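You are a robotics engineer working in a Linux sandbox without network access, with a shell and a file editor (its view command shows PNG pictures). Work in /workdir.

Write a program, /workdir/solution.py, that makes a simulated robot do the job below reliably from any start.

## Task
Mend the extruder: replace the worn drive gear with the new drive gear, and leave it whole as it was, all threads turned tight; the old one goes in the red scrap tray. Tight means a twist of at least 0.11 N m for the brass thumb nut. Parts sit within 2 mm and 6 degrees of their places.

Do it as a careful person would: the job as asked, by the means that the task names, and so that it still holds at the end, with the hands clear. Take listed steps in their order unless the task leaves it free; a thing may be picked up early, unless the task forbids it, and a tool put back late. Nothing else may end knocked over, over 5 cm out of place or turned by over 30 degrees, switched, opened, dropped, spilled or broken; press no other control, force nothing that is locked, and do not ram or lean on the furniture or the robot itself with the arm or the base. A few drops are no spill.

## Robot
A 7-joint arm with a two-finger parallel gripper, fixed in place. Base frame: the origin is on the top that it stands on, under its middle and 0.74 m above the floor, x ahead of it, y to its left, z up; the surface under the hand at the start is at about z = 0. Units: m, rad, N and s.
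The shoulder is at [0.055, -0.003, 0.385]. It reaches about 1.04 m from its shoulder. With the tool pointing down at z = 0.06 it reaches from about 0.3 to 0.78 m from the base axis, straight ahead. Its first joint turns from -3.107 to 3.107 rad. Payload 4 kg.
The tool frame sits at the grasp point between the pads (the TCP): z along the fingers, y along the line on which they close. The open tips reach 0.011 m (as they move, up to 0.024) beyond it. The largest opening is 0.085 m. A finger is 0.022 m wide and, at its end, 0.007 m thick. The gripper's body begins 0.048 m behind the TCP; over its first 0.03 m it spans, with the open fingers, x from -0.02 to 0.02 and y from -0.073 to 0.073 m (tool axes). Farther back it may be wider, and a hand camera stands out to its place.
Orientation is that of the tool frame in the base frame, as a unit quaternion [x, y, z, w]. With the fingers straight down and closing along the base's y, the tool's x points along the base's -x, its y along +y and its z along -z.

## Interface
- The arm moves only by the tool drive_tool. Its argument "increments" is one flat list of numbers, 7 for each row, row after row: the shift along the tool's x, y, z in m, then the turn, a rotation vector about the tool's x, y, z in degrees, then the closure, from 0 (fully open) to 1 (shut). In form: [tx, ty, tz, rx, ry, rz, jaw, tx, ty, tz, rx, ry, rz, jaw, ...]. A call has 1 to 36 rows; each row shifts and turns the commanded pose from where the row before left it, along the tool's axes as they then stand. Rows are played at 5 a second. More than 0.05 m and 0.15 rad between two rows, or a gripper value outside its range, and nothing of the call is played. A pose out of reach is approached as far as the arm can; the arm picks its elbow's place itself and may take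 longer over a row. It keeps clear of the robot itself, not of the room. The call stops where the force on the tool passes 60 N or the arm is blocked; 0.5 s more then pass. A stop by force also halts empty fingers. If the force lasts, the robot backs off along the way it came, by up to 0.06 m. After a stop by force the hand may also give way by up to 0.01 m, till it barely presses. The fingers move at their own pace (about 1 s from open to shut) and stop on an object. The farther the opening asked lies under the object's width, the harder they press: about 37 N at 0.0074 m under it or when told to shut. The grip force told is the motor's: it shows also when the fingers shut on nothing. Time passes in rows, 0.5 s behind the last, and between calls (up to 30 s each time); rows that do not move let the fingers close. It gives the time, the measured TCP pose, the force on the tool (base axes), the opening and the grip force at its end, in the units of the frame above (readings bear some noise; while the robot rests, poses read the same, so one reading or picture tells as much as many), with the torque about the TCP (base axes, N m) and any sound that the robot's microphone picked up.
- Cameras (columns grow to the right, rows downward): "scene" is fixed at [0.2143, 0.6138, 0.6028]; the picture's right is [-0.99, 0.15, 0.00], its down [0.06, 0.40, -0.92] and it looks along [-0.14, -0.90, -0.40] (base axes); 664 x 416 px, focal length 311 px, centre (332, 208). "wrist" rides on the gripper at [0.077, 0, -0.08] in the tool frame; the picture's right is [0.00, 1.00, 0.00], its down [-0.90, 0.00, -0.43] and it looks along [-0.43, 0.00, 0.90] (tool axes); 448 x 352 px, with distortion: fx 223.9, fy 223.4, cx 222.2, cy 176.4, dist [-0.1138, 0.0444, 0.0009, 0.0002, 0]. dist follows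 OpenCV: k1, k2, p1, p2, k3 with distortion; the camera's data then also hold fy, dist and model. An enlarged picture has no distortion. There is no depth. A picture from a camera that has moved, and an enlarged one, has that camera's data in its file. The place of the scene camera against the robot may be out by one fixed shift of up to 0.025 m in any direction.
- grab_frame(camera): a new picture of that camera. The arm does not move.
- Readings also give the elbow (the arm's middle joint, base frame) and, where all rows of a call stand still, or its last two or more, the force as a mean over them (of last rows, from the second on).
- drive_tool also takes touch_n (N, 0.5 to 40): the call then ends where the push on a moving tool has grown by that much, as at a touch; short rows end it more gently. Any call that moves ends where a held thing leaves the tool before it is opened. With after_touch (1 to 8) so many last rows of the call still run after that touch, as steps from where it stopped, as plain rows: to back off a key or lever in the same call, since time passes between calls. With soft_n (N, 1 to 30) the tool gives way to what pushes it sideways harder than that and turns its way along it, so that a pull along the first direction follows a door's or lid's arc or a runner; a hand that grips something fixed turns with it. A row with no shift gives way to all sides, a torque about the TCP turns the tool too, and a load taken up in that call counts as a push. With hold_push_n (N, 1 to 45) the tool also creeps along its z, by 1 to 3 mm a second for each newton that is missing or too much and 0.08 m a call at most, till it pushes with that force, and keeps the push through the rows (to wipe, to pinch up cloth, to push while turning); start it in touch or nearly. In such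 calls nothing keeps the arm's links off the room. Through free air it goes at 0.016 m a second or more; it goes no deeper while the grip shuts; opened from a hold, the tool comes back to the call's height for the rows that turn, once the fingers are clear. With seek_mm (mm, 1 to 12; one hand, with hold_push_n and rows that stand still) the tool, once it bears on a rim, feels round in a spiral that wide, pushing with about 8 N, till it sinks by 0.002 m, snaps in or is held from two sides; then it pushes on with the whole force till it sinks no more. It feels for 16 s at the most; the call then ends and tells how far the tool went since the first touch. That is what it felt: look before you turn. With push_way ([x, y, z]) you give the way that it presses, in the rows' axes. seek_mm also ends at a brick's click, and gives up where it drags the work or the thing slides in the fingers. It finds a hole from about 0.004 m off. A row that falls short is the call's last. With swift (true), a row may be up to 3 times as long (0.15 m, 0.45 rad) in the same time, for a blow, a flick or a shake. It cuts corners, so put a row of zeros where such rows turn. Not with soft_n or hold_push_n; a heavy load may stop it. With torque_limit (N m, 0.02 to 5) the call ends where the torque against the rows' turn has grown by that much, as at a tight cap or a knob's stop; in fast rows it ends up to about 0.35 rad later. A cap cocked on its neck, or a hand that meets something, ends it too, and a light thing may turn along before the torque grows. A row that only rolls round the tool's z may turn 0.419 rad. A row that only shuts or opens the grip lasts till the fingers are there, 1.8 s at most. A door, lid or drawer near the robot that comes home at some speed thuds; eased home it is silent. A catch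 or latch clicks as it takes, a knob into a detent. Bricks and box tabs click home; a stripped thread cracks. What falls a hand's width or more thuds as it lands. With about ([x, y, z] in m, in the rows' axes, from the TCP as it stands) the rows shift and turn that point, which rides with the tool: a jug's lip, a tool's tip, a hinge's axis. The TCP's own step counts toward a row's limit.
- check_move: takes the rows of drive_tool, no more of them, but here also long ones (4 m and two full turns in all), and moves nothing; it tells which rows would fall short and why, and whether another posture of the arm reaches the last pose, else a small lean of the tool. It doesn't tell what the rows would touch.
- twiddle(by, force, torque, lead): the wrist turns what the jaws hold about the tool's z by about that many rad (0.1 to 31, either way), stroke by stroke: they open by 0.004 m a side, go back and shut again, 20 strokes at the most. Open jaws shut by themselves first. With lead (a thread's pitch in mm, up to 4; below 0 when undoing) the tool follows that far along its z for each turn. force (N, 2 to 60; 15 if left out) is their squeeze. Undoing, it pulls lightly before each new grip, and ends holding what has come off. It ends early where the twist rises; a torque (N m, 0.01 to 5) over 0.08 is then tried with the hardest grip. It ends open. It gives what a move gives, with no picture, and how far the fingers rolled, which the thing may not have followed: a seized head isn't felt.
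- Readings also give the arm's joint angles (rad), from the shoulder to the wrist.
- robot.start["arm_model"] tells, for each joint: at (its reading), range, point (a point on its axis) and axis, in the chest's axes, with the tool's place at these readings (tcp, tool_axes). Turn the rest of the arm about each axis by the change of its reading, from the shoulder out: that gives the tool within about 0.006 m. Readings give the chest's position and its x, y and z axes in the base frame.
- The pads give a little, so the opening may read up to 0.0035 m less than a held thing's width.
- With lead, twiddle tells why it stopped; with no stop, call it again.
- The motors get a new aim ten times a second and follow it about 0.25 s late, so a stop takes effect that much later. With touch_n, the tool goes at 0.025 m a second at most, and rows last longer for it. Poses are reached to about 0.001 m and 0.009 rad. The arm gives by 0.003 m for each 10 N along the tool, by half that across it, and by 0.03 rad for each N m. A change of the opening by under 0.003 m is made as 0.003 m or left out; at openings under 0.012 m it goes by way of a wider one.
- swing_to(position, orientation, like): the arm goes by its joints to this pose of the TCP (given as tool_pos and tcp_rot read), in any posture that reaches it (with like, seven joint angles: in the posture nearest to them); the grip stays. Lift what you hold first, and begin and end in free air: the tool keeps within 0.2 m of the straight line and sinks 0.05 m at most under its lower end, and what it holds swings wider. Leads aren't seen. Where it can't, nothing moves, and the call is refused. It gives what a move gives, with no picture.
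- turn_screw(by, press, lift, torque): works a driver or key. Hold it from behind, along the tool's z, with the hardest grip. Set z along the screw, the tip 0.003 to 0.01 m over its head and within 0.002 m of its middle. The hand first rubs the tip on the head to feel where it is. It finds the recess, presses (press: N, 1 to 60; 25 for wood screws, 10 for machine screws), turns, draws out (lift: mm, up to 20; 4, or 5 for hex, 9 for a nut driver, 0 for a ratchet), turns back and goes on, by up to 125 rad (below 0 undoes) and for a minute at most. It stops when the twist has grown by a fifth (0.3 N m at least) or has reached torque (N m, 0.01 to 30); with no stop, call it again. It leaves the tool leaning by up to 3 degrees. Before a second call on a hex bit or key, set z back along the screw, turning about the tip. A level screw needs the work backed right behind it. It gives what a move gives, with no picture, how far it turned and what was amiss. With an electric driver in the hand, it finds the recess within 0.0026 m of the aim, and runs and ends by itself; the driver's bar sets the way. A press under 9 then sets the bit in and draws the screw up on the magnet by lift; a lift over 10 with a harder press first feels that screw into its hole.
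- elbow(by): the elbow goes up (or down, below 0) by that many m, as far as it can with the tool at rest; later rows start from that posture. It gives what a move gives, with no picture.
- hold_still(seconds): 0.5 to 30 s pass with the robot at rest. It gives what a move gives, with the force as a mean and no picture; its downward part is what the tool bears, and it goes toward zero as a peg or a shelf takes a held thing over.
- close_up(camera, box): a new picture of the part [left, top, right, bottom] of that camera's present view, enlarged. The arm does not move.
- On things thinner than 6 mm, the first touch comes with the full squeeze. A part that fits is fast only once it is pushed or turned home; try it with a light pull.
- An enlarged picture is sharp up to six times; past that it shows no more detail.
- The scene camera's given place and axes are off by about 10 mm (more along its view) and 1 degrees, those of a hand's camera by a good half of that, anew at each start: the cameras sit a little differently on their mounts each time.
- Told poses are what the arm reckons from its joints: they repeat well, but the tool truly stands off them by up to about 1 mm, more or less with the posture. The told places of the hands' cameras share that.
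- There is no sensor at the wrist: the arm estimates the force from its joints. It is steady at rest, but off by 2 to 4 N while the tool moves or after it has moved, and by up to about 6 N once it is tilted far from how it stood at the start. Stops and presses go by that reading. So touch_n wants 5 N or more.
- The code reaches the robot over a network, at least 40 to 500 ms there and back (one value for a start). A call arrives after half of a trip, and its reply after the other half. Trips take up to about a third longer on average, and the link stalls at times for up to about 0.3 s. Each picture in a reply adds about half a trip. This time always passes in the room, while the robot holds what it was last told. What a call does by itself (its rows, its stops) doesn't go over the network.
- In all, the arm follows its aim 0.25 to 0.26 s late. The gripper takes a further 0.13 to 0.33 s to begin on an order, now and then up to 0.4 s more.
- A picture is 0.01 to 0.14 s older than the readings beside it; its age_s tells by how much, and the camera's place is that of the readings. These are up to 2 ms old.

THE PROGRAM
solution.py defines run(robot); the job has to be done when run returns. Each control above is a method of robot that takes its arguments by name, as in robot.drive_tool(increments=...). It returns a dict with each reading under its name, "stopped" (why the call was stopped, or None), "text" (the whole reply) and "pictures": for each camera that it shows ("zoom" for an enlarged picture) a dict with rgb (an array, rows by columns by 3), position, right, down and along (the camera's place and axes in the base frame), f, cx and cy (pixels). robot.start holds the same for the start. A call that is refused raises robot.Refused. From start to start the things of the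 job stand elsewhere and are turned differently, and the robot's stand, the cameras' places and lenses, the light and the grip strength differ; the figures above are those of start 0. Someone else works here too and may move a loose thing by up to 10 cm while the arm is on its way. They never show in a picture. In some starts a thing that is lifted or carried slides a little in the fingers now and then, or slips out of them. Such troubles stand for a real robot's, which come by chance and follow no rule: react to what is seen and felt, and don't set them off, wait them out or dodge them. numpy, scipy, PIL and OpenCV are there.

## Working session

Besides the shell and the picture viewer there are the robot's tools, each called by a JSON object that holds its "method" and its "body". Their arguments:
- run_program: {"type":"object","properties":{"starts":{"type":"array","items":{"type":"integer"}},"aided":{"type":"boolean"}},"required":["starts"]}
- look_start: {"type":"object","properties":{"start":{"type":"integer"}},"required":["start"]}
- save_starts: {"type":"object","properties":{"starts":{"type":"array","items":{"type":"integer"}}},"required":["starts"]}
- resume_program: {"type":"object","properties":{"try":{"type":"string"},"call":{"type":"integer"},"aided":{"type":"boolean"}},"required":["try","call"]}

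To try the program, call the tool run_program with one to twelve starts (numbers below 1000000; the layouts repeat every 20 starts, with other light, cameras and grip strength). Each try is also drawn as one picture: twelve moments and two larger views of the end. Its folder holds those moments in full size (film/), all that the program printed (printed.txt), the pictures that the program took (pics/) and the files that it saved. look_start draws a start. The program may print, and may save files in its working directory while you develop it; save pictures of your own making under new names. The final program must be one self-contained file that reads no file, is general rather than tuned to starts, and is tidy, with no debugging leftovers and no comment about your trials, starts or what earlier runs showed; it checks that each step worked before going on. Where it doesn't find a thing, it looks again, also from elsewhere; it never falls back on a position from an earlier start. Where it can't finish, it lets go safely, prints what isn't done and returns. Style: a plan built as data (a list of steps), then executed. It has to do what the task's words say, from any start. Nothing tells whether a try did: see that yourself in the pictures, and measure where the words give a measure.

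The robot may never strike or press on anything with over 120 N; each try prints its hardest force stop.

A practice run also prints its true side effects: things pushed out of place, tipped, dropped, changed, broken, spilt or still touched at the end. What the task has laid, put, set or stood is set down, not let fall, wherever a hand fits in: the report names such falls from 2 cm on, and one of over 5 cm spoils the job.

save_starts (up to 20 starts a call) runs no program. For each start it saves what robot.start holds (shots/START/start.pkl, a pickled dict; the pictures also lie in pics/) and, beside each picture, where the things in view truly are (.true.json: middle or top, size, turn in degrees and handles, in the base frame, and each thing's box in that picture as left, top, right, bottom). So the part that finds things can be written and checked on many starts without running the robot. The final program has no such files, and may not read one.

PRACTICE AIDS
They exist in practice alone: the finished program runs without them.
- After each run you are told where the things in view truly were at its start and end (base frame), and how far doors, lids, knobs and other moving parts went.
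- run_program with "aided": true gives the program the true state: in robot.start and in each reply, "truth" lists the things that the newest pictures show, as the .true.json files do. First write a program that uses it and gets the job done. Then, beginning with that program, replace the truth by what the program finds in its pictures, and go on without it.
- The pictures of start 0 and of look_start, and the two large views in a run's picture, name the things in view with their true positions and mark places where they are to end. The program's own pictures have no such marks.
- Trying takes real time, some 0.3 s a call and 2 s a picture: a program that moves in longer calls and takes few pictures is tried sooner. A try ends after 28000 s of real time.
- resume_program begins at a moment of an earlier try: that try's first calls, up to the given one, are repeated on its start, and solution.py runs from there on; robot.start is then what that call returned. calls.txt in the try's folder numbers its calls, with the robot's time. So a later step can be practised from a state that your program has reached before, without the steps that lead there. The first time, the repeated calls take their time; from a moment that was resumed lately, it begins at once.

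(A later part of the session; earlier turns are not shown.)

```bash
cd /workdir && grep -n "" runs/013_start3/log.txt | awk -F: '{ $1=""; print }' | awk '$1>=235 && $1<=300' | cut -c1-230
```

```text
  235  434.6     ~drive 2  p=[  11.7 -150.3   25.2] y=180.1 F=[0.7, -0.6, -1.2] Tz=0.13 w=39.9 g=37.8 j3=0.18 
  235  434.6    = take(fan, <[  11.4 -150.6   10. ] 0.1 s1.48>) -> True 
  235  434.6      hold [ 0.2 -0.3 15.2] lean 0.1 <[  11.4 -150.6   10. ] 0.1 s0.00> true fan [  11.9 -150.2   10. ] yaw -0 tilt 0
  236  434.6       search FAN <[  11.8 -150.9    9.5] 0.0 s1.34> true fan [  11.9 -150.2   10. ] yaw -0 tilt 0
  236  434.6    = look_on_bench(fan, <[  11.4 -150.6   10. ] 0.1 s1.48>, 0.003) -> <[  11.4 -150.9   10. ] 0.0 s1.34> true fan [  11.9 -150.2   10. ] yaw -0 tilt 0
  236  434.6     hold [ 0.2 -0.6 15.2] lean 0.1 <[  11.4 -150.9   10. ] 0.0 s0.00> true fan [  11.9 -150.2   10. ] yaw -0 tilt 0
  236  434.6   > insert(fan)
  237  436.8    ~drive 6  p=[  11.7 -151.1  140. ] y=180.1 F=[0.5, -0.3, -1.5] Tz=-0.03 w=39.9 g=37.7 j3=0.22 
  238  438.3    ~drive 5  p=[  0.3   1.  139.8] y=179.9 F=[0.8, -0.4, -1.5] Tz=0.11 w=39.9 g=37.7 j3=0.18 
  239  439.5    ~drive 3  p=[  0.5   1.  129.1] y=180.1 F=[1.7, -0.5, -1.9] Tz=-0.05 w=39.9 g=38.5 j3=0.18 
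  240  439.5       search FAN <[  0.5   0.6 113.6] 0.2 s1.30> true fan [  1.1   0.9 114. ] yaw -0 tilt 0
  240  439.5    = check_grip(fan) -> 0 
  240  439.5      hold [ 0.2 -0.6 15.2] lean 0.1 <[  0.2   0.4 113.9] 0.0 s0.00> true fan [  1.1   0.9 114. ] yaw -0 tilt 0
  241  440.8    ~drive 2  p=[  0.3   1.1 123.6] y=180.1 F=[-0.3, -0.5, -1.7] Tz=-0.05 w=39.9 g=38.0 j3=0.17 
  242  444.6    ~drive 15 ['touch_n'] p=[-0.   0.7 99.8] y=179.9 F=[-0.4, -0.7, -0.7] Tz=0.0 w=39.9 g=37.7 j3=0.16 ['stopped in row 15  the force on the tool changed by as much ']
  242  444.6   = insert -> True 
  243  445.9   ~drive 2  p=[-0.1  0.7 99.8] y=179.9 F=[-0.6, -0.5, -0.8] Tz=-0.01 w=51.9 g=0.1 j3=0.16 
  244  447.1   ~drive 3  p=[  0.7   0.5 140.8] y=179.9 F=[0.6, -0.1, -3.2] Tz=-0.25 w=51.9 g=0.0 j3=0.18 
  245  447.1      search FAN <[ 0.1  0.  83.9] -0.1 s1.44> true fan [ 0.1  0.9 85. ] yaw -0 tilt 0
  245  447.1   = on_seat(fan, 0.002) -> <[ 0.   0.  84.2] -0.1 s1.44> true fan [ 0.1  0.9 85. ] yaw -0 tilt 0
  245  447.1  > put_on(rear nut)
  245  447.1   > stand_back()
  246  449.1    ~drive 5  p=[  0.9 -89.9 219.7] y=215.0 F=[0.5, -1.8, -2.3] Tz=-0.17 w=51.6 g=0.1 j3=0.04 
  247  449.9    ~swing 0  p=[  0.2 -90.1 219.7] y=214.9 F=[-0.4, -1.9, -2.5] Tz=-0.16 w=51.6 g=0.0 j3=0.06 
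  248  449.9    frame new(0,1,62) sink(0,0,75) fan(0,1,85) nut(-12,-83,9) nut(-61,-78,9) worn(-139,-110,18) tray(-140,-109,20)
  248  449.9   = stand_back -> . 
  248  449.9   > pick_up(rear nut)
  249  451.6    ~drive 4  p=[-60.2 -77.9 139.4] y=214.9 F=[0.2, -0.6, -1.0] Tz=0.01 w=34.8 g=0.1 j3=0.07 
  250  451.6       search NUT <[-61.8 -78.9  11.1] 33.5 s1.24> true nut [-61.  -78.1   9. ] yaw 154 tilt 0
  250  451.6    = look_on_bench(rear nut, <[-60.3 -78.3   9. ] 20.1 s0.00>, 0.012) -> <[-61.1 -78.4   9. ] 15.5 s1.24> true nut [-61.  -78.1   9. ] yaw 154 tilt 0
  251  451.6    frame new(0,1,62) sink(0,0,75) fan(0,1,85) nut(-12,-83,9) nut(-61,-78,9) worn(-139,-110,18) tray(-140,-109,20)
  251  451.6    = grip_yaw(rear nut, .) -> 3.316 
  252  454.5    ~drive 5  p=[-61.2 -78.6 140. ] y=189.7 F=[0.0, 0.1, -2.0] Tz=-0.12 w=34.8 g=0.0 j3=0.18 
  253  455.9    ~drive 4  p=[-61.  -78.5  50.3] y=189.7 F=[0.8, -1.7, -2.4] Tz=-0.03 w=28.8 g=0.1 j3=0.15 
  254  455.9       search NUT <[-61.6 -78.6  10.1] 15.9 s1.27> true nut [-61.  -78.1   9. ] yaw 154 tilt 0
  254  455.9    = look_on_bench(rear nut, <[-61.1 -78.4   9. ] 15.5 s1.24>, 0.005) -> <[-60.9 -78.5   9. ] 15.9 s1.27> true nut [-61.  -78.1   9. ] yaw 154 tilt 0
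  255  457.0    ~drive 1  p=[-61.1 -78.8  50.8] y=189.7 F=[0.7, -1.8, -2.3] Tz=-0.04 w=28.8 g=0.1 j3=0.15 
  256  459.0    ~drive 7 ['touch_n'] p=[-60.7 -78.8  25.4] y=189.8 F=[-0.4, -1.4, -2.1] Tz=-0.02 w=28.8 g=0.2 j3=0.14 
  257  460.0    ~drive 2  p=[-60.6 -78.6  25.5] y=189.7 F=[-0.6, -1.3, -2.3] Tz=-0.03 w=28.8 g=0.1 j3=0.14 
  258  460.0       search NUT <[-62.1 -78.5  10.1] 15.5 s1.27> true nut [-61.  -78.1   9. ] yaw 154 tilt 0
  258  460.0    = look_on_bench(rear nut, <[-60.9 -78.5   9. ] 15.9 s1.27>, 0.003) -> <[-61.1 -78.4   9. ] 15.5 s1.27> true nut [-61.  -78.1   9. ] yaw 154 tilt 0
  259  461.1    ~drive 1  p=[-60.6 -78.6  25.5] y=189.7 F=[-0.3, -1.4, -2.2] Tz=-0.03 w=28.8 g=0.1 j3=0.14 
  260  462.7     ~drive 2  p=[-60.6 -78.6  25.5] y=189.7 F=[-0.5, -1.2, -2.2] Tz=-0.03 w=18.0 g=38.6 j3=0.14 
  260  462.7    = take(rear nut, <[-61.1 -78.4   9. ] 15.5 s1.27>) -> True 
  260  462.7      hold [ 0.4  0.3 16.5] lean 0.1 <[-61.1 -78.4   9. ] 15.5 s0.00> true nut [-61.  -78.1   9. ] yaw 154 tilt 0
  261  462.7       search NUT <[-61.6 -79.1   9.7] 15.5 s1.13> true nut [-61.  -78.1   9. ] yaw 153 tilt 0
  261  462.7    = look_on_bench(rear nut, <[-61.1 -78.4   9. ] 15.5 s1.27>, 0.003) -> <[-61.1 -79.    9. ] 15.5 s1.13> true nut [-61.  -78.1   9. ] yaw 153 tilt 0
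  261  462.7     hold [ 0.5 -0.4 16.5] lean 0.1 <[-61.1 -79.    9. ] 15.5 s0.00> true nut [-61.  -78.1   9. ] yaw 153 tilt 0
  261  462.7   > insert(rear nut)
  262  464.8    ~drive 6  p=[-60.6 -78.3 139.9] y=189.8 F=[1.1, 0.1, -2.2] Tz=-0.19 w=18.0 g=38.6 j3=0.17 
  263  466.4    ~drive 5  p=[ 16.1  15.7 139.7] y=180.2 F=[0.9, -0.5, -2.3] Tz=-0.04 w=17.7 g=39.1 j3=0.19 
  264  467.6    ~drive 3  p=[ 15.9  16.6 129.1] y=180.2 F=[1.0, 0.0, -2.1] Tz=0.04 w=17.7 g=38.4 j3=0.18 
  265  467.6       search NUT <[ 14.7  16.  113.9] 0.5 s1.14> true nut [ 16.1  16.8 113. ] yaw 139 tilt 0
  265  467.6    = check_grip(rear nut) -> 0.01919 
  265  467.6      hold [ 2.3 -0.5 13.8] lean -1.1 <[ 13.5  16.1 115.3] 0.6 s0.00> true nut [ 16.1  16.8 113. ] yaw 139 tilt 0
  266  469.0    ~drive 2  p=[ 18.1  16.2 121.6] y=180.2 F=[0.9, 0.7, -0.9] Tz=-0.04 w=17.7 g=38.7 j3=0.17 
  267  470.2    ~drive 10 ['touch_n'] p=[ 18.1  16.  120.8] y=180.2 F=[0.7, 0.9, -1.8] Tz=-0.05 w=17.7 g=38.6 j3=0.17 ['stopped in row 3  the force on the tool changed by as much a']
  268  475.9    ~drive 4 ['hold_push_n', 'seek_mm'] p=[ 15.5  16.2 114. ] y=180.1 F=[0.2, 0.5, -0.7] Tz=0.12 w=17.7 g=38.7 j3=0.17 ['the tool went since the first touch  [0.0026, 0.0, -0.0069]', 'stopped in row 4  it sank and bear
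  269  477.3    ~drive 4  p=[ 15.5  16.2 114. ] y=180.1 F=[0.0, 0.0, -1.2] Tz=0.12 w=17.7 g=39.0 j3=0.17 
  270  478.5    ~drive 6 ['touch_n'] p=[ 15.5  16.2 114. ] y=180.1 F=[-0.5, 0.0, -0.8] Tz=0.12 w=17.7 g=39.0 j3=0.17 ['stopped in row 3  the force on the tool changed by as much a']
  271  479.7    ~drive 3  p=[ 15.1  16.6 126.9] y=180.1 F=[0.7, -0.3, -1.8] Tz=-0.13 w=17.7 g=38.6 j3=0.17 
  272  480.9    ~drive 3  p=[ 17.8  16.3 126.9] y=180.1 F=[0.2, -0.2, -1.5] Tz=-0.11 w=17.7 g=38.8 j3=0.17 
  273  480.9       search NUT <[ 15.6  15.7 112.8] -0.1 s1.14> true nut [ 18.1  16.8 110. ] yaw 138 tilt 0
  273  480.9    = check_grip(rear nut) -> 0 
  273  480.9      hold [ 2.3 -0.5 13.8] lean -1.1 <[ 15.5  15.8 113.1] 0.4 s0.00> true nut [ 18.1  16.8 110. ] yaw 138 tilt 0
  274  482.4    ~drive 2  p=[ 17.9  16.1 121.7] y=180.1 F=[0.8, -0.4, -2.5] Tz=-0.01 w=17.7 g=39.3 j3=0.17 
  275  483.6    ~drive 10 ['touch_n'] p=[ 18.   16.2 120.9] y=180.1 F=[-0.5, -0.2, -2.7] Tz=-0.05 w=17.7 g=38.5 j3=0.17 ['stopped in row 4  the force on the tool changed by as much a']
  276  489.0    ~drive 4 ['hold_push_n', 'seek_mm'] p=[ 15.4  16.4 113.9] y=180.2 F=[-0.5, -0.3, -1.0] Tz=0.02 w=17.7 g=39.0 j3=0.15 ['the tool went since the first touch  [0.0024, -0.0003, -0.0068]', 'stopped in row 4  it sank an
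  277  490.4    ~drive 4  p=[ 15.4  16.4 113.9] y=180.2 F=[-0.2, -1.0, -1.1] Tz=0.03 w=17.7 g=39.1 j3=0.15 
  278  491.6    ~drive 6 ['touch_n'] p=[ 15.4  16.4 113.9] y=180.2 F=[-0.4, -1.2, -1.2] Tz=0.03 w=17.7 g=38.3 j3=0.15 ['stopped in row 3  the force on the tool changed by as much a']
  279  492.8    ~drive 3  p=[ 15.8  16.  126.7] y=180.2 F=[0.9, -1.9, -2.9] Tz=-0.11 w=17.7 g=38.8 j3=0.16 
  280  494.0    ~drive 3  p=[ 17.9  15.8 126.9] y=180.2 F=[0.8, -1.1, -1.7] Tz=-0.09 w=17.7 g=39.0 j3=0.16 
  281  494.0       search NUT <[ 15.3  15.2 113. ] -0.7 s1.15> true nut [ 18.1  15.8 110. ] yaw 138 tilt 0
  281  494.0    = check_grip(rear nut) -> 0 
  281  494.0      hold [ 2.3 -0.5 13.8] lean -1.1 <[ 15.5  15.1 113.1] 0.5 s0.00> true nut [ 18.1  15.8 110. ] yaw 138 tilt 0
  282  495.4    ~drive 2  p=[ 17.8  15.6 121.3] y=180.2 F=[0.1, -1.0, -1.9] Tz=0.04 w=17.7 g=39.2 j3=0.16 
  283  496.8    ~drive 10 ['touch_n'] p=[ 17.6  15.5 120.8] y=180.2 F=[-0.1, -1.0, -1.9] Tz=0.08 w=17.7 g=38.6 j3=0.16 ['stopped in row 4  the force on the tool changed by as much a']
  284  502.0    ~drive 4 ['hold_push_n', 'seek_mm'] p=[ 15.5  16.6 114.2] y=180.2 F=[0.0, -0.7, -0.6] Tz=0.02 w=17.7 g=38.8 j3=0.14 ['the tool went since the first touch  [0.0023, -0.0009, -0.0067]', 'stopped in row 4  it sank and
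  285  503.4    ~drive 4  p=[ 15.4  16.6 114.2] y=180.3 F=[-0.1, -1.3, -0.7] Tz=0.04 w=17.7 g=39.4 j3=0.14 
  286  504.6    ~drive 6 ['touch_n'] p=[ 15.4  16.6 114.2] y=180.3 F=[-0.2, -1.5, -0.4] Tz=0.04 w=17.7 g=38.9 j3=0.14 ['stopped in row 3  the force on the tool changed by as much a']
  287  505.8    ~drive 3  p=[ 14.8  16.3 126.9] y=180.2 F=[0.7, -0.8, -2.8] Tz=-0.04 w=17.7 g=39.2 j3=0.15 
  287  505.8   = insert -> False 
  287  505.8   > park(rear nut)
  288  506.6    ~drive 1  p=[ 15.7  16.9 139.7] y=180.3 F=[1.5, -1.1, -2.2] Tz=-0.11 w=17.7 g=38.4 j3=0.16 
  289  506.6    frame new(0,1,62) sink(0,0,75) fan(0,1,85) nut(-12,-83,9) nut(16,17,123) tray(-140,-109,20)
  289  506.6    = free_spot(rear nut, .) -> ([  35.9 -102.     0. ],3.142) 
  290  508.3    ~drive 5  p=[  35.9 -102.1  140. ] y=180.1 F=[0.1, -1.2, -1.9] Tz=0.01 w=17.7 g=38.3 j3=0.20 
  291  508.3    frame new(0,1,62) sink(0,0,75) fan(0,1,85) nut(-12,-83,9) nut(36,-102,124/1) tray(-140,-109,20)
  291  508.3    > set_down(rear nut)
  292  510.1     ~drive 5  p=[  35.8 -102.4   36.4] y=179.9 F=[0.0, -1.9, -1.4] Tz=0.01 w=17.7 g=38.6 j3=0.15 
  293  512.4     ~drive 11 ['touch_n'] p=[  35.9 -102.2   25.6] y=180.1 F=[-0.3, -1.0, 0.1] Tz=0.07 w=17.7 g=38.8 j3=0.14 ['stopped in row 8  the force on the tool changed by as much a']
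  294  513.6     ~drive 2  p=[  35.5 -102.2   25.6] y=180.1 F=[0.0, -0.3, -2.4] Tz=-0.01 w=25.5 g=0.1 j3=0.15 
  295  515.4     ~drive 6  p=[  36.4 -102.3  140.4] y=180.1 F=[0.3, -0.1, -3.5] Tz=-0.09 w=25.5 g=0.0 j3=0.20 
  295  515.4   > stand_back()
  296  517.0    ~drive 5  p=[  0.3 -89.9 220.1] y=215.1 F=[0.5, -0.6, -2.7] Tz=0.0 w=25.5 g=0.2 j3=0.04 
  297  517.8    ~swing 0  p=[  0.1 -90.1 219.8] y=214.9 F=[0.7, -0.6, -2.1] Tz=0.01 w=25.5 g=0.0 j3=0.07 
  298  517.8    frame new(0,1,62) sink(0,0,75) fan(0,1,85) nut(-12,-83,9) nut(36,-102,9) worn(-139,-110,18) tray(-140,-109,20)
  298  517.8   = stand_back -> . 
  298  517.8   > pick_up(rear nut)
  299  519.4    ~drive 4  p=[  33.4 -103.   140. ] y=214.9 F=[0.3, -2.4, -1.5] Tz=0.01 w=35.7 g=0.1 j3=0.06 
  300  519.4       search NUT <[  35.2 -103.1    9.6] -1.3 s1.23> true nut [  36.  -102.2    9. ] yaw 137 tilt 0
  300  519.4    = look_on_bench(rear nut, <[  33.6 -102.7    9. ] 0.4 s0.00>, 0.012) -> <[  35.4 -103.     9. ] -1.3 s1.23> true nut [  36.  -102.2    9. ] yaw 137 tilt 0
```

```bash
cd /workdir && grep -l "left the tool" runs/*/log.txt; for s in 4 17; do echo == $s; grep -n -B12 -A8 "left the tool" runs/013_start$s/log.txt | cut -c1-260; done
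```

```text
runs/013_start17/log.txt
runs/013_start4/log.txt
== 4
527- 317  600.4    ~drive 7 ['touch_n'] p=[-12.  -84.7  25.3] y=229.8 F=[-1.6, 0.7, 2.2] Tz=0.06 w=29.6 g=0.0 j3=-0.00 
528- 318  601.4    ~drive 2  p=[-11.8 -84.5  25.3] y=229.8 F=[-1.8, 0.6, 2.2] Tz=0.04 w=29.6 g=0.0 j3=-0.00 
529- 319  601.4       search NUT <[-11.6 -84.4   8.6] 67.9 s1.18> true nut [-11.4 -84.4   9. ] yaw -154 tilt 0
530- 319  601.4    = look_on_bench(front nut, <[-11.6 -84.7   9. ] 67.7 s1.19>, 0.003) -> <[-11.8 -84.6   9. ] 67.9 s1.18> true nut [-11.4 -84.4   9. ] yaw -154 tilt 0
531- 320  603.2     ~drive 2  p=[-11.8 -84.6  25.4] y=229.8 F=[-1.8, 0.6, 2.3] Tz=0.03 w=18.0 g=40.0 j3=-0.00 
532- 320  603.2    = take(front nut, <[-11.8 -84.6   9. ] 67.9 s1.18>) -> True 
533- 320  603.2      hold [ 0.1 -0.  16.4] lean 0.1 <[-11.8 -84.6   9. ] 67.9 s0.00> true nut [-11.4 -84.4   9. ] yaw -154 tilt 0
534- 321  603.2       search NUT <[-11.8 -84.3   8.5] 67.8 s1.19> true nut [-12.4 -84.5   9. ] yaw -154 tilt 0
535- 321  603.2    = look_on_bench(front nut, <[-11.8 -84.6   9. ] 67.9 s1.18>, 0.003) -> <[-12.1 -84.6   9. ] 67.8 s1.19> true nut [-12.4 -84.5   9. ] yaw -154 tilt 0
536- 321  603.2     hold [ 0.2  0.1 16.4] lean 0.1 <[-12.1 -84.6   9. ] 67.8 s0.00> true nut [-12.4 -84.5   9. ] yaw -154 tilt 0
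537- 321  603.2   > insert(front nut)
538- 322  605.2    ~drive 6  p=[-11.7 -84.  139.3] y=229.8 F=[-0.1, 0.0, 1.2] Tz=-0.09 w=18.0 g=40.1 j3=-0.01 
539: 323  606.9    ~drive 8  p=[-14.8 -24.  139.7] y=186.0 F=[-1.0, 0.1, 0.4] Tz=-0.05 w=0.0 g=31.3 j3=0.17 ['heard: thud', 'stopped in row 7: the held thing left the tool; the commanded pose is now the measured one']
540- 324  608.3    ~drive 4  p=[-14.8 -23.9 139.8] y=186.0 F=[-0.9, 0.7, 0.0] Tz=-0.02 w=0.0 g=32.2 j3=0.17 
541- 324  608.3   ! insert Slipped()
542- 324  608.3  ! put_on Slipped()
543- 324  608.3  > trace(front nut)
544- 325  609.2   ~drive 2  p=[-16.1 -15.4 140.1] y=180.0 F=[-1.4, 0.9, 1.9] Tz=0.02 w=47.2 g=0.1 j3=0.20 
545- 326  609.2      search NUT <[-10.8 -15.6  87.3] -8.7 s0.24> true fan [-1.5 -0.4 85. ] yaw 0 tilt 0
546- 326  609.2   = on_seat(front nut, 0.006) -> None 
547- 326  609.2   > find(front nut)
== 17
446- 265  511.1    ~drive 2  p=[  35.7 -101.5   25.6] y=180.0 F=[-1.2, -0.1, 3.0] Tz=0.03 w=28.9 g=0.0 j3=0.20 
447- 266  511.1       search NUT <[  34.7 -101.2    9.7] 22.3 s0.86> true nut [  35.1 -101.     9. ] yaw 161 tilt 0
448- 266  511.1    = look_on_bench(rear nut, <[  35.5 -101.4    9. ] 22.7 s1.23>, 0.003) -> <[  35.2 -101.2    9. ] 22.3 s0.86> true nut [  35.1 -101.     9. ] yaw 161 tilt 0
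449- 267  512.7    ~drive 1  p=[  35.2 -100.8   25.7] y=180.0 F=[-1.1, 0.8, 2.6] Tz=0.01 w=28.9 g=0.1 j3=0.20 
450- 268  514.4     ~drive 2  p=[  35.3 -100.9   25.7] y=180.0 F=[-1.2, 0.8, 2.7] Tz=0.02 w=17.5 g=38.1 j3=0.20 
451- 268  514.4    = take(rear nut, <[  35.2 -101.2    9. ] 22.3 s0.86>) -> True 
452- 268  514.4      hold [ 0.1 -0.2 16.7] lean -0.1 <[  35.2 -101.2    9. ] 22.3 s0.00> true nut [  35.1 -101.     9. ] yaw 161 tilt 0
453- 269  514.4       search NUT <[  35.6 -100.5    8.5] 22.9 s0.74> true nut [  35.1 -101.     9. ] yaw 161 tilt 0
454- 269  514.4    = look_on_bench(rear nut, <[  35.2 -101.2    9. ] 22.3 s0.86>, 0.003) -> <[  35.1 -100.5    9. ] 22.9 s0.74> true nut [  35.1 -101.     9. ] yaw 161 tilt 0
455- 269  514.4     hold [ 0.2  0.4 16.7] lean -0.1 <[  35.1 -100.5    9. ] 22.9 s0.00> true nut [  35.1 -101.     9. ] yaw 161 tilt 0
456- 269  514.4   > insert(rear nut)
457- 270  517.0    ~drive 6  p=[  35.6 -101.   140.2] y=180.0 F=[-2.1, 1.0, -0.3] Tz=-0.04 w=17.5 g=37.8 j3=0.28 
458: 271  518.4    ~drive 4  p=[ 15.2  15.  139.9] y=180.0 F=[-0.3, -1.1, -1.1] Tz=-0.04 w=0.0 g=30.3 j3=0.23 ['heard: thud', 'stopped in row 4: the held thing left the tool; the commanded pose is now the measured one']
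459- 272  520.0    ~drive 4  p=[ 15.3  14.8 139.7] y=180.0 F=[-0.3, -0.9, -1.2] Tz=-0.06 w=0.0 g=30.3 j3=0.24 
460- 272  520.0   ! insert Slipped()
461- 272  520.0  ! put_on Slipped()
462- 272  520.0  > trace(rear nut)
463- 273  521.1   ~drive 2  p=[ 15.7  15.4 139.7] y=180.0 F=[-1.8, -0.9, -1.4] Tz=-0.03 w=43.3 g=0.1 j3=0.24 
464- 274  521.1      search NUT <[24.8 15.6 79.8] 0.9 s0.27> true sink [-0.2  0.9 75. ] yaw 0 tilt 0
465- 274  521.1   = on_seat(rear nut, 0.006) -> None 
466- 274  521.1   > find(rear nut)
```

```bash
cd /workdir && for s in 0 1 2 3 4 5 10 17; do echo == $s; grep -A1 "= check_grip" runs/013_start$s/log.txt | grep -v "^--" | paste - - | sed -E 's/ +/ /g' | awk '{ $2=""; print }' | sed -E 's/= check_grip//; s/[0-9]+ [0-9.]+ hold/hold/' | cut -c1-170; done
```

```text
== 0
199  (new gear) -> 0.02139 hold [ 0.1 -0.2 14.8] lean -1.2 <[-0.5 0.4 82.7] -123.8 s0.00> true new [-0.4 0.2 82. ] yaw -45 tilt 0
224  (heat sink) -> 0 hold [ 0.1 0.1 13.3] lean -0.1 <[ -0.1 0. 114.3] 0.2 s0.00> true sink [ -0.4 0.2 114. ] yaw 0 tilt 0
248  (fan) -> 0 hold [ 0.1 0.1 14.8] lean 0.1 <[ -0.4 -0.3 114. ] -0.3 s0.00> true fan [ -0.4 -0.8 114. ] yaw 0 tilt 0
272  (rear nut) -> 0 hold [-0.1 0. 16.8] lean 0.0 <[ 15.5 15.4 112.5] 23.3 s0.00> true nut [ 14.6 15.2 112. ] yaw 162 tilt 0
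329  (front nut) -> 0 hold [-0.2 0. 16.6] lean 0.1 <[-15.5 -15.5 112.4] 12.4 s0.00> true nut [-15.3 -15.9 113. ] yaw 151 tilt 0
== 1
191  (new gear) -> 0 hold [ 0.3 -0.4 16.2] lean -0.2 <[ 0.4 0.1 81.4] 103.8 s0.00> true new [ 1.1 0.2 82. ] yaw -40 tilt 0
216  (heat sink) -> 0 hold [-0.2 -0.3 13.1] lean 0.0 <[ 0.1 -0.5 114.7] -0.1 s0.00> true sink [ 0.3 -0.5 115. ] yaw 0 tilt 0
240  (fan) -> 0 hold [ 0.2 -0.6 14.9] lean -0.1 <[ -0.4 -0.1 113.8] -0.1 s0.00> true fan [ -0.4 0.2 114. ] yaw 0 tilt 0
264  (rear nut) -> 0 hold [-0. -0.3 16.7] lean 0.0 <[ 15.9 15.6 112.4] 12.9 s0.00> true nut [ 16.5 15.9 112. ] yaw 151 tilt 0
334  (front nut) -> 0 hold [-0. -0.4 17.1] lean -0.0 <[-14.9 -15.1 112.9] 18.3 s0.00> true nut [-14.4 -15.4 113. ] yaw 157 tilt 0
== 2
192  (new gear) -> 0 hold [ 0.4 0.5 16.3] lean -0.0 <[-0.2 -0.1 81.1] 133.5 s0.00> true new [ 1.3 -2.1 81. ] yaw -9 tilt 0
216  (heat sink) -> 0 hold [-0. 0.4 13.5] lean 0.0 <[ 0.3 -0.1 114.6] 0.1 s0.00> true sink [ 2.3 -1.1 115. ] yaw -0 tilt 0
241  (fan) -> 0 hold [-0.7 0.6 15.1] lean -0.1 <[ 0.7 -0.7 114.1] 0.1 s0.00> true fan [ 2.3 -2.1 114. ] yaw -0 tilt 0
266  (rear nut) -> 0 hold [ 0.6 0.2 17. ] lean 0.2 <[ 15.4 15.5 112.4] 13.4 s0.00> true nut [ 17.3 14.8 112. ] yaw 170 tilt 0
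319  (front nut) -> 0 hold [ 0.1 0.3 16.8] lean -0.0 <[-15.2 -15.9 113.1] 19.0 s0.00> true nut [-13.8 -17.1 113. ] yaw 175 tilt 0
== 3
190  (new gear) -> 0.006862 hold [ 0.5 -0.2 13.7] lean -0.3 <[-0.5 0.4 84.2] 132.8 s0.00> true new [ 0.1 0.9 84. ] yaw -38 tilt 0
215  (heat sink) -> 0 hold [ 0.6 -0.5 13.2] lean 0.1 <[ 0.4 0.6 114.3] 0.0 s0.00> true sink [ 1.1 0.9 114. ] yaw -0 tilt 0
240  (fan) -> 0 hold [ 0.2 -0.6 15.2] lean 0.1 <[ 0.2 0.4 113.9] 0.0 s0.00> true fan [ 1.1 0.9 114. ] yaw -0 tilt 0
265  (rear nut) -> 0.01919 hold [ 2.3 -0.5 13.8] lean -1.1 <[ 13.5 16.1 115.3] 0.6 s0.00> true nut [ 16.1 16.8 113. ] yaw 139 tilt 0
273  (rear nut) -> 0 hold [ 2.3 -0.5 13.8] lean -1.1 <[ 15.5 15.8 113.1] 0.4 s0.00> true nut [ 18.1 16.8 110. ] yaw 138 tilt 0
281  (rear nut) -> 0 hold [ 2.3 -0.5 13.8] lean -1.1 <[ 15.5 15.1 113.1] 0.5 s0.00> true nut [ 18.1 15.8 110. ] yaw 138 tilt 0
314  (rear nut) -> 0 hold [-0. -0.3 16.3] lean 0.0 <[ 15.3 15.8 112.7] -31.5 s0.00> true nut [ 16.1 15.8 113. ] yaw 107 tilt 0
372  (front nut) -> 0.01358 hold [-0.1 -0.7 16.2] lean 0.8 <[-14.1 -15.9 112.9] 19.2 s0.00> true nut [-14. -15.1 113. ] yaw 158 tilt 0
== 4
193  (new gear) -> 0 hold [-0.4 0.2 15.9] lean 0.1 <[-0.3 -0.3 81.8] 157.0 s0.00> true new [-0.5 -0.4 82. ] yaw -41 tilt 0
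218  (heat sink) -> 0 hold [-0.2 0.2 13.1] lean 0.1 <[ 0.4 0.1 113.9] 0.1 s0.00> true sink [ 0.5 -0.4 114. ] yaw 0 tilt 0
242  (fan) -> 0 hold [ 0.2 0.1 15. ] lean -0.1 <[ 0.2 0.1 113.9] -0.1 s0.00> true fan [ 0.5 -0.4 114. ] yaw 0 tilt 0
266  (rear nut) -> 0 hold [ 0.2 -0.3 16.6] lean 0.1 <[ 16.4 15.9 112.6] 24.1 s0.00> true nut [ 16.5 15.6 113. ] yaw 163 tilt 0
== 5
192  (new gear) -> 0 hold [-0.1 0.1 15.4] lean 0.2 <[-0.2 -0.1 81.3] -123.0 s0.00> true new [ 0.5 -0.2 81. ] yaw -31 tilt 0
216  (heat sink) -> 0 hold [-0.1 -0.2 12.9] lean 0.0 <[ -0.2 0.1 115. ] 0.3 s0.00> true sink [ 0.5 0.8 115. ] yaw 0 tilt 0
240  (fan) -> 0 hold [ 0.1 0.2 14.6] lean -0.0 <[ -0.1 0.5 114. ] -0.2 s0.00> true fan [ 0.5 -0.2 114. ] yaw 0 tilt 0
264  (rear nut) -> 0 hold [ 0.3 -0.1 16.7] lean -0.0 <[ 15.6 15.7 112.6] 25.9 s0.00> true nut [ 16.4 15.9 113. ] yaw 164 tilt 0
317  (front nut) -> 0.00479 hold [ 0.2 -0.1 16.7] lean -0.3 <[-15.6 -15.5 112.4] 7.9 s0.00> true nut [-14.5 -15.2 113. ] yaw 164 tilt 0
== 10
204  (new gear) -> 0.0169 hold [ 0.4 -0.5 15.4] lean -1.0 <[-1. -0.4 82.4] 33.8 s0.00> true new [-1.1 0.1 82. ] yaw -151 tilt 0
228  (heat sink) -> 0 hold [ 0.1 -0.2 13.4] lean -0.1 <[ 0.1 -0.1 115. ] 0.2 s0.00> true sink [ -1.1 0.1 115. ] yaw -0 tilt 0
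253  (fan) -> 0.003802 hold [-0.6 -0.3 15.4] lean -0.2 <[ 1.5 0.2 113.4] 0.1 s0.00> true fan [ 0.9 0.1 114. ] yaw -0 tilt 0
277  (rear nut) -> 0 hold [-0.1 -0.2 16.6] lean 0.2 <[ 15.7 15.5 112.8] 10.7 s0.00> true nut [ 14.9 15.1 113. ] yaw 148 tilt 0
345  (front nut) -> 0 hold [ 0.1 0. 16.7] lean 0.0 <[-15.6 -15.4 113. ] -28.5 s0.00> true nut [-16.1 -15.9 113. ] yaw 110 tilt 0
== 17
200  (new gear) -> 0 hold [ 0.3 0.4 15.8] lean 0.1 <[ 0.2 -0.4 81.1] -121.2 s0.00> true new [-0.2 -0.1 81. ] yaw -56 tilt 0
224  (heat sink) -> 0 hold [ 0.2 0.2 13.5] lean 0.1 <[ 0.1 0.8 114.6] 0.1 s0.00> true sink [ -0.2 0.9 115. ] yaw 0 tilt 0
248  (fan) -> 0 hold [-0.4 0.4 14.8] lean 0.0 <[ -0. 0.5 114.3] 0.0 s0.00> true fan [ -0.2 -0.1 115. ] yaw 0 tilt 0
297  (rear nut) -> 0 hold [-0.1 0.4 16.5] lean 0.1 <[ 16. 16. 112.7] -32.9 s0.00> true nut [ 15.7 15.9 113. ] yaw 159 tilt 0
```

```bash
cd /workdir && for s in 0 1 2 3 4 5 10 17; do echo == $s; grep -E "^ *[0-9]+ +[0-9.]+ +frame" runs/013_start$s/log.txt | sed -E 's/ +/ /g' | python3 -c "
import sys,re
last={}
for l in sys.stdin:
    n=l.split()[0]
    items=re.findall(r'(\w+)\(([-\d]+),([-\d]+),([-\d]+)(/\d+)?\)',l)
    for k,x,y,z,t in items:
        if k=='nut':continue
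        p=(int(x),int(y),int(z))
        if k in last and p[2]<30 and last[k][2]<30 and max(abs(a-b) for a,b in zip(p,last[k]))>2: print('  moved',n,k,last[k],p)
        last[k]=p
"; grep -E "look_on_bench\(.*s0.00>, 0.012\)" runs/013_start$s/log.txt | sed -E 's/ +/ /g; s/= look_on_bench//' | grep -v "new gear" | cut -c1-150;  grep -E "'touch_n'" runs/013_start$s/log.txt | grep -E "drive 11 " | sed -E 's/ +/ /g' | cut -c1-70; done
```

```text
== 0
  moved 36 new (348, -345, 14) (85, -66, 14)
  moved 36 tray (392, -570, 20) (-140, -110, 20)
 209 388.5 (heat sink, <[ 83.9 -150.2 11. ] -0.1 s0.00>, 0.012) -> <[ 84.4 -150.5 11. ] -0.0 s0.97> true sink [ 83.8 -149.8 11. ] yaw 0 tilt 0
 234 418.7 (fan, <[ -48.3 -144.8 10. ] -0.1 s0.00>, 0.012) -> <[ -48. -144.7 10. ] -0.1 s1.27> true fan [ -48.2 -143.9 10. ] yaw 0 tilt 0
 258 445.0 (rear nut, <[ 35.8 -102. 9. ] 19.9 s0.00>, 0.012) -> <[ 35.1 -102.3 9. ] 23.7 s1.21> true nut [ 34.7 -101.8 9. ] yaw 162 tilt 0
 315 584.8 (front nut, <[-12.7 -84.4 9. ] 64.8 s0.00>, 0.012) -> <[-12.9 -85.2 9. ] 62.5 s1.22> true nut [-13.3 -84.8 9. ] yaw -159 tilt 0
 81 162.2 ~drive 11 ['touch_n'] p=[-12.3 -84.2 26.6] y=224.8 F=[-0.5, 
 178 355.6 ~drive 11 ['touch_n'] p=[-139.2 -110.3 33.7] y=180.2 F=[0.9
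== 1
  moved 28 new (171, 242, 14) (38, -168, 14)
  moved 28 tray (338, 327, 20) (-140, -111, 20)
 201 397.0 (heat sink, <[-110.3 -0.6 11. ] 0.1 s0.00>, 0.012) -> <[-110.5 -0.4 11. ] -0.2 s0.95> true sink [-110.7 -0.2 11. ] yaw 0 tilt 0
 226 429.6 (fan, <[ -37.7 -148.7 10. ] -0.0 s0.00>, 0.012) -> <[ -38.4 -149.3 10. ] -0.1 s1.37> true fan [ -38. -148.4 10. ] yaw 0 tilt 0
 250 459.8 (rear nut, <[-59.8 -76.6 9. ] 19.8 s0.00>, 0.012) -> <[-60.1 -76.8 9. ] 22.4 s1.23> true nut [-60.2 -77.1 9. ] yaw 161 tilt 0
 320 643.8 (front nut, <[ -3.7 -88.9 9. ] 64.5 s0.00>, 0.012) -> <[ -3.6 -89.4 9. ] 68.5 s1.25> true nut [ -3.6 -89.6 9. ] yaw -154 tilt 0
 136 312.1 ~drive 11 ['touch_n'] p=[ -37.6 -148.8 24. ] y=180.1 F=[1.0
 153 335.7 ~drive 11 ['touch_n'] p=[-109.8 0. 25.2] y=180.0 F=[1.7, -1
== 2
  moved 28 new (335, 59, 14) (-4, -178, 14)
  moved 28 tray (470, -8, 20) (-139, -111, 20)
 202 375.3 (heat sink, <[-65.3 77.9 11. ] 0.1 s0.00>, 0.012) -> <[-65.5 78.2 11. ] -0.1 s0.77> true sink [-64.5 77. 11. ] yaw -0 tilt 0
 226 406.4 (fan, <[-108.4 -5.2 10. ] 0.0 s0.00>, 0.012) -> <[-108.4 -4.7 10. ] 0.4 s1.29> true fan [-106.8 -5.9 10. ] yaw -0 tilt 0
 251 434.0 (rear nut, <[-60.8 -95.7 9. ] 20.2 s0.00>, 0.012) -> <[-60.7 -94.8 9. ] 14.1 s1.24> true nut [-59. -96. 9.] yaw 170 tilt 0
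 305 564.5 (front nut, <[-13.1 -83.5 9. ] 65.0 s0.00>, 0.012) -> <[-13.2 -83.3 9. ] 69.2 s1.26> true nut [-12. -85.1 9. ] yaw -135 tilt 0
 119 272.6 ~drive 11 ['touch_n'] p=[-60.6 -95.6 25.2] y=180.1 F=[-2.0,
 136 294.0 ~drive 11 ['touch_n'] p=[-108.2 -5.3 24.5] y=180.2 F=[-1.0,
 170 339.9 ~drive 11 ['touch_n'] p=[-138.6 -110.6 34.3] y=180.0 F=[-1.
== 3
  moved 27 new (388, 372, 14) (42, -89, 14)
  moved 27 tray (570, 392, 20) (-140, -109, 20)
 200 392.9 (heat sink, <[ 101.5 -113.9 11. ] 0.1 s0.00>, 0.012) -> <[ 101.4 -114.5 11. ] 0.2 s1.06> true sink [ 101.9 -114.2 11. ] yaw -0 tilt 0
 225 423.4 (fan, <[ 12. -150.3 10. ] 0.0 s0.00>, 0.012) -> <[ 11.4 -151. 10. ] -0.0 s1.43> true fan [ 11.9 -150.2 10. ] yaw -0 tilt 0
 250 451.6 (rear nut, <[-60.3 -78.3 9. ] 20.1 s0.00>, 0.012) -> <[-61.1 -78.4 9. ] 15.5 s1.24> true nut [-61. -78.1 9. ] yaw 154 tilt 0
 300 519.4 (rear nut, <[ 33.6 -102.7 9. ] 0.4 s0.00>, 0.012) -> <[ 35.4 -103. 9. ] -1.3 s1.23> true nut [ 36. -102.2 9. ] yaw 137 tilt 0
 357 663.5 (front nut, <[-12. -83.4 9. ] 64.8 s0.00>, 0.012) -> <[-12.6 -84.3 9. ] 69.1 s1.25> true nut [-12. -83.1 9. ] yaw -153 tilt 0
 72 162.2 ~drive 11 ['touch_n'] p=[-12.2 -83.2 26.3] y=224.7 F=[0.6, 0
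 135 314.1 ~drive 11 ['touch_n'] p=[ 12.2 -150.4 24.7] y=179.9 F=[0.4,
 152 336.8 ~drive 11 ['touch_n'] p=[ 101.6 -114. 24.9] y=180.3 F=[-0.2
 169 358.8 ~drive 11 ['touch_n'] p=[-139.9 -111.1 33.6] y=179.7 F=[0.4
 293 512.4 ~drive 11 ['touch_n'] p=[ 35.9 -102.2 25.6] y=180.1 F=[-0.3
== 4
  moved 29 new (353, 392, 14) (77, -110, 14)
  moved 29 tray (570, 392, 20) (-140, -111, 20)
 203 382.6 (heat sink, <[-108.2 -0.2 11. ] -0.2 s0.00>, 0.012) -> <[-109. -0. 11.] 0.1 s0.90> true sink [-109.5 -0.6 11. ] yaw 0 tilt 0
 228 412.1 (fan, <[ -47.6 -143.8 10. ] 0.1 s0.00>, 0.012) -> <[ -47.7 -143.9 10. ] -0.3 s1.37> true fan [ -48.3 -144.5 10. ] yaw 0 tilt 0
 252 438.6 (rear nut, <[ 30. -107.3 9. ] 20.1 s0.00>, 0.012) -> <[ 29.8 -107.5 9. ] 24.5 s1.23> true nut [ 29.7 -108.4 9. ] yaw 162 tilt 0
 311 593.6 (front nut, <[-11.8 -84.4 9. ] 64.9 s0.00>, 0.012) -> <[-11.3 -84.4 9. ] 67.9 s1.25> true nut [-11.4 -84.4 9. ] yaw -154 tilt 0
 330 611.9 (front nut, <[ -16.6 -134. 9. ] 67.8 s0.00>, 0.012) -> None 
 331 611.9 (front nut, <[ 180.3 -100.2 9. ] 67.8 s0.00>, 0.012) -> None 
 335 616.5 (front nut, <[ -17.1 -134.7 9. ] 67.8 s0.00>, 0.012) -> None 
 339 621.3 (front nut, <[ -15.9 -133.5 9. ] 67.8 s0.00>, 0.012) -> None 
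 343 625.0 (front nut, <[ -14.8 -134.2 9. ] 67.8 s0.00>, 0.012) -> None 
 344 625.0 (front nut, <[ 97.2 104.5 9. ] 67.8 s0.00>, 0.012) -> None 
 345 625.0 (front nut, <[189.9 132.3 9. ] 67.8 s0.00>, 0.012) -> None 
 346 625.0 (front nut, <[288.6 -1.6 9. ] 67.8 s0.00>, 0.012) -> None 
 347 625.0 (front nut, <[296.5 24. 9. ] 67.8 s0.00>, 0.012) -> None 
 351 631.3 (front nut, <[ -15.8 -132. 9. ] 67.8 s0.00>, 0.012) -> None 
 351 631.3 (front nut, <[286.1 295.5 9. ] 67.8 s0.00>, 0.012) -> None 
 356 638.2 (front nut, <[ -16.5 -133.6 9. ] 67.8 s0.00>, 0.012) -> None 
 357 638.2 (front nut, <[44.5 50.3 9. ] 67.8 s0.00>, 0.012) -> None 
 358 638.2 (front nut, <[295.3 262.3 9. ] 67.8 s0.00>, 0.012) -> None 
 120 284.3 ~drive 11 ['touch_n'] p=[ 30.3 -107.7 25.6] y=180.0 F=[-1.7
== 5
  moved 29 new (441, -345, 14) (86, -109, 14)
  moved 29 tray (442, -570, 20) (-139, -110, 20)
 202 392.7 (heat sink, <[-108.7 -18.5 11. ] 45.4 s0.00>, 0.012) -> <[-108.7 -18.4 11. ] 45.1 s1.15> true sink [-108.5 -18.4 11. ] yaw 45 tilt 0
 226 421.6 (fan, <[ -42.2 -144.6 10. ] -0.0 s0.00>, 0.012) -> <[ -42.3 -143.9 10. ] -0.1 s1.42> true fan [ -42.2 -144.2 10. ] yaw 0 tilt 0
 250 448.7 (rear nut, <[ 35.9 -102.1 9. ] 20.0 s0.00>, 0.012) -> <[ 35.1 -102.1 9. ] 25.7 s1.21> true nut [ 35.7 -102.1 9. ] yaw 164 tilt 0
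 303 590.7 (front nut, <[-11. -84.2 9. ] 64.7 s0.00>, 0.012) -> <[-11.9 -83.8 9. ] 58.3 s1.20> true nut [-11.4 -83.2 9. ] yaw -146 tilt 0
 74 160.8 ~drive 11 ['touch_n'] p=[-11.6 -84. 25.8] y=224.8 F=[-0.6, -
 120 292.2 ~drive 11 ['touch_n'] p=[ 36. -102.1 25.6] y=180.0 F=[-0.5,
 154 337.1 ~drive 11 ['touch_n'] p=[-108.4 -18.6 25. ] y=225.1 F=[-0.3
 171 359.0 ~drive 11 ['touch_n'] p=[-138.9 -111.8 33.8] y=180.0 F=[-1.
== 10
  moved 29 new (448, 384, 14) (-19, -102, 14)
  moved 29 tray (570, 392, 20) (-141, -110, 20)
  moved 186 new (-19, -102, 14) (53, -47, 14)
 214 437.1 (heat sink, <[ 90. -144.8 11. ] 0.1 s0.00>, 0.012) -> <[ 89.6 -144.7 11. ] -0.1 s0.95> true sink [ 88.9 -145. 11. ] yaw -0 tilt 0
 238 471.5 (fan, <[ 5.3 -162.7 10. ] 44.7 s0.00>, 0.012) -> <[ 5.8 -162.3 10. ] 44.8 s1.25> true fan [ 4.9 -161.9 10. ] yaw 45 tilt 0
 263 503.0 (rear nut, <[-60.6 -77.7 9. ] 19.8 s0.00>, 0.012) -> <[-60.9 -78.6 9. ] 20.4 s1.19> true nut [-62.1 -77.9 9. ] yaw 158 tilt 0
 331 692.7 (front nut, <[ 41.9 -96.3 9. ] 19.7 s0.00>, 0.012) -> <[ 41.3 -96.5 9. ] 21.6 s1.19> true nut [ 40.9 -97. 9. ] yaw 160 tilt 0
 74 172.3 ~drive 11 ['touch_n'] p=[ 41.8 -96.4 25. ] y=179.7 F=[1.3, 0
 137 332.3 ~drive 11 ['touch_n'] p=[ 5.9 -162.5 24.7] y=224.7 F=[1.1, 
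 171 381.8 ~drive 11 ['touch_n'] p=[-139.8 -110.5 33.5] y=179.9 F=[1.2
== 17
  moved 36 new (443, -453, 14) (-23, -161, 14)
  moved 36 tray (392, -570, 20) (-140, -110, 20)
 210 435.5 (heat sink, <[-108.4 -0.2 11. ] -0.1 s0.00>, 0.012) -> <[-108.6 0.2 11. ] 0.0 s0.96> true sink [-108.2 0.6 11. ] yaw 0 tilt 0
 234 470.0 (fan, <[ 102.1 -119.1 10. ] 0.0 s0.00>, 0.012) -> <[ 102. -119.9 10. ] -0.3 s1.42> true fan [ 102.1 -119.8 10. ] yaw 0 tilt 0
 258 501.2 (rear nut, <[ 35.5 -101.9 9. ] 20.0 s0.00>, 0.012) -> <[ 35.5 -101.6 9. ] 22.8 s1.20> true nut [ 35.1 -101. 9. ] yaw 161 tilt 0
 278 524.6 (rear nut, <[-12.5 -86.7 9. ] 22.9 s0.00>, 0.012) -> <[-12. -84.8 9. ] 16.9 s1.20> true nut [-12. -84.1 9. ] yaw -151 tilt 0
 336 678.3 (front nut, <[-11.8 -84.3 9. ] 64.6 s0.00>, 0.012) -> None 
 338 678.3 (front nut, <[ 78.9 -78.8 9. ] 64.6 s0.00>, 0.012) -> None 
 342 682.7 (front nut, <[133.1 -64.7 9. ] 64.6 s0.00>, 0.012) -> None 
 343 682.7 (front nut, <[-95.8 129.7 9. ] 64.6 s0.00>, 0.012) -> None 
 347 688.2 (front nut, <[134.8 -61.3 9. ] 64.6 s0.00>, 0.012) -> None 
 348 688.2 (front nut, <[106.9 39.2 9. ] 64.6 s0.00>, 0.012) -> None 
 352 694.1 (front nut, <[ 59.3 -164.9 9. ] 64.6 s0.00>, 0.012) -> None 
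 353 694.1 (front nut, <[135.9 -66.1 9. ] 64.6 s0.00>, 0.012) -> None 
 354 694.1 (front nut, <[86.3 65.8 9. ] 64.6 s0.00>, 0.012) -> None 
 358 700.8 (front nut, <[133.1 -60.9 9. ] 64.6 s0.00>, 0.012) -> None 
 359 700.8 (front nut, <[115. 75.1 9. ] 64.6 s0.00>, 0.012) -> None 
 360 700.8 (front nut, <[227.6 8.4 9. ] 64.6 s0.00>, 0.012) -> None 
 364 708.3 (front nut, <[134.5 -60.4 9. ] 64.6 s0.00>, 0.012) -> None 
 369 716.5 (front nut, <[131.8 -62.1 9. ] 64.6 s0.00>, 0.012) -> None 
 370 716.5 (front nut, <[44.5 54.3 9. ] 64.6 s0.00>, 0.012) -> None 
 81 181.6 ~drive 11 ['touch_n'] p=[-11.8 -84.1 25.7] y=224.6 F=[-0.6, 
 144 343.9 ~drive 11 ['touch_n'] p=[ 102.2 -119.7 24.6] y=179.8 F=[-1.
 178 394.4 ~drive 11 ['touch_n'] p=[-139.5 -110.6 33.9] y=179.8 F=[-1.
```

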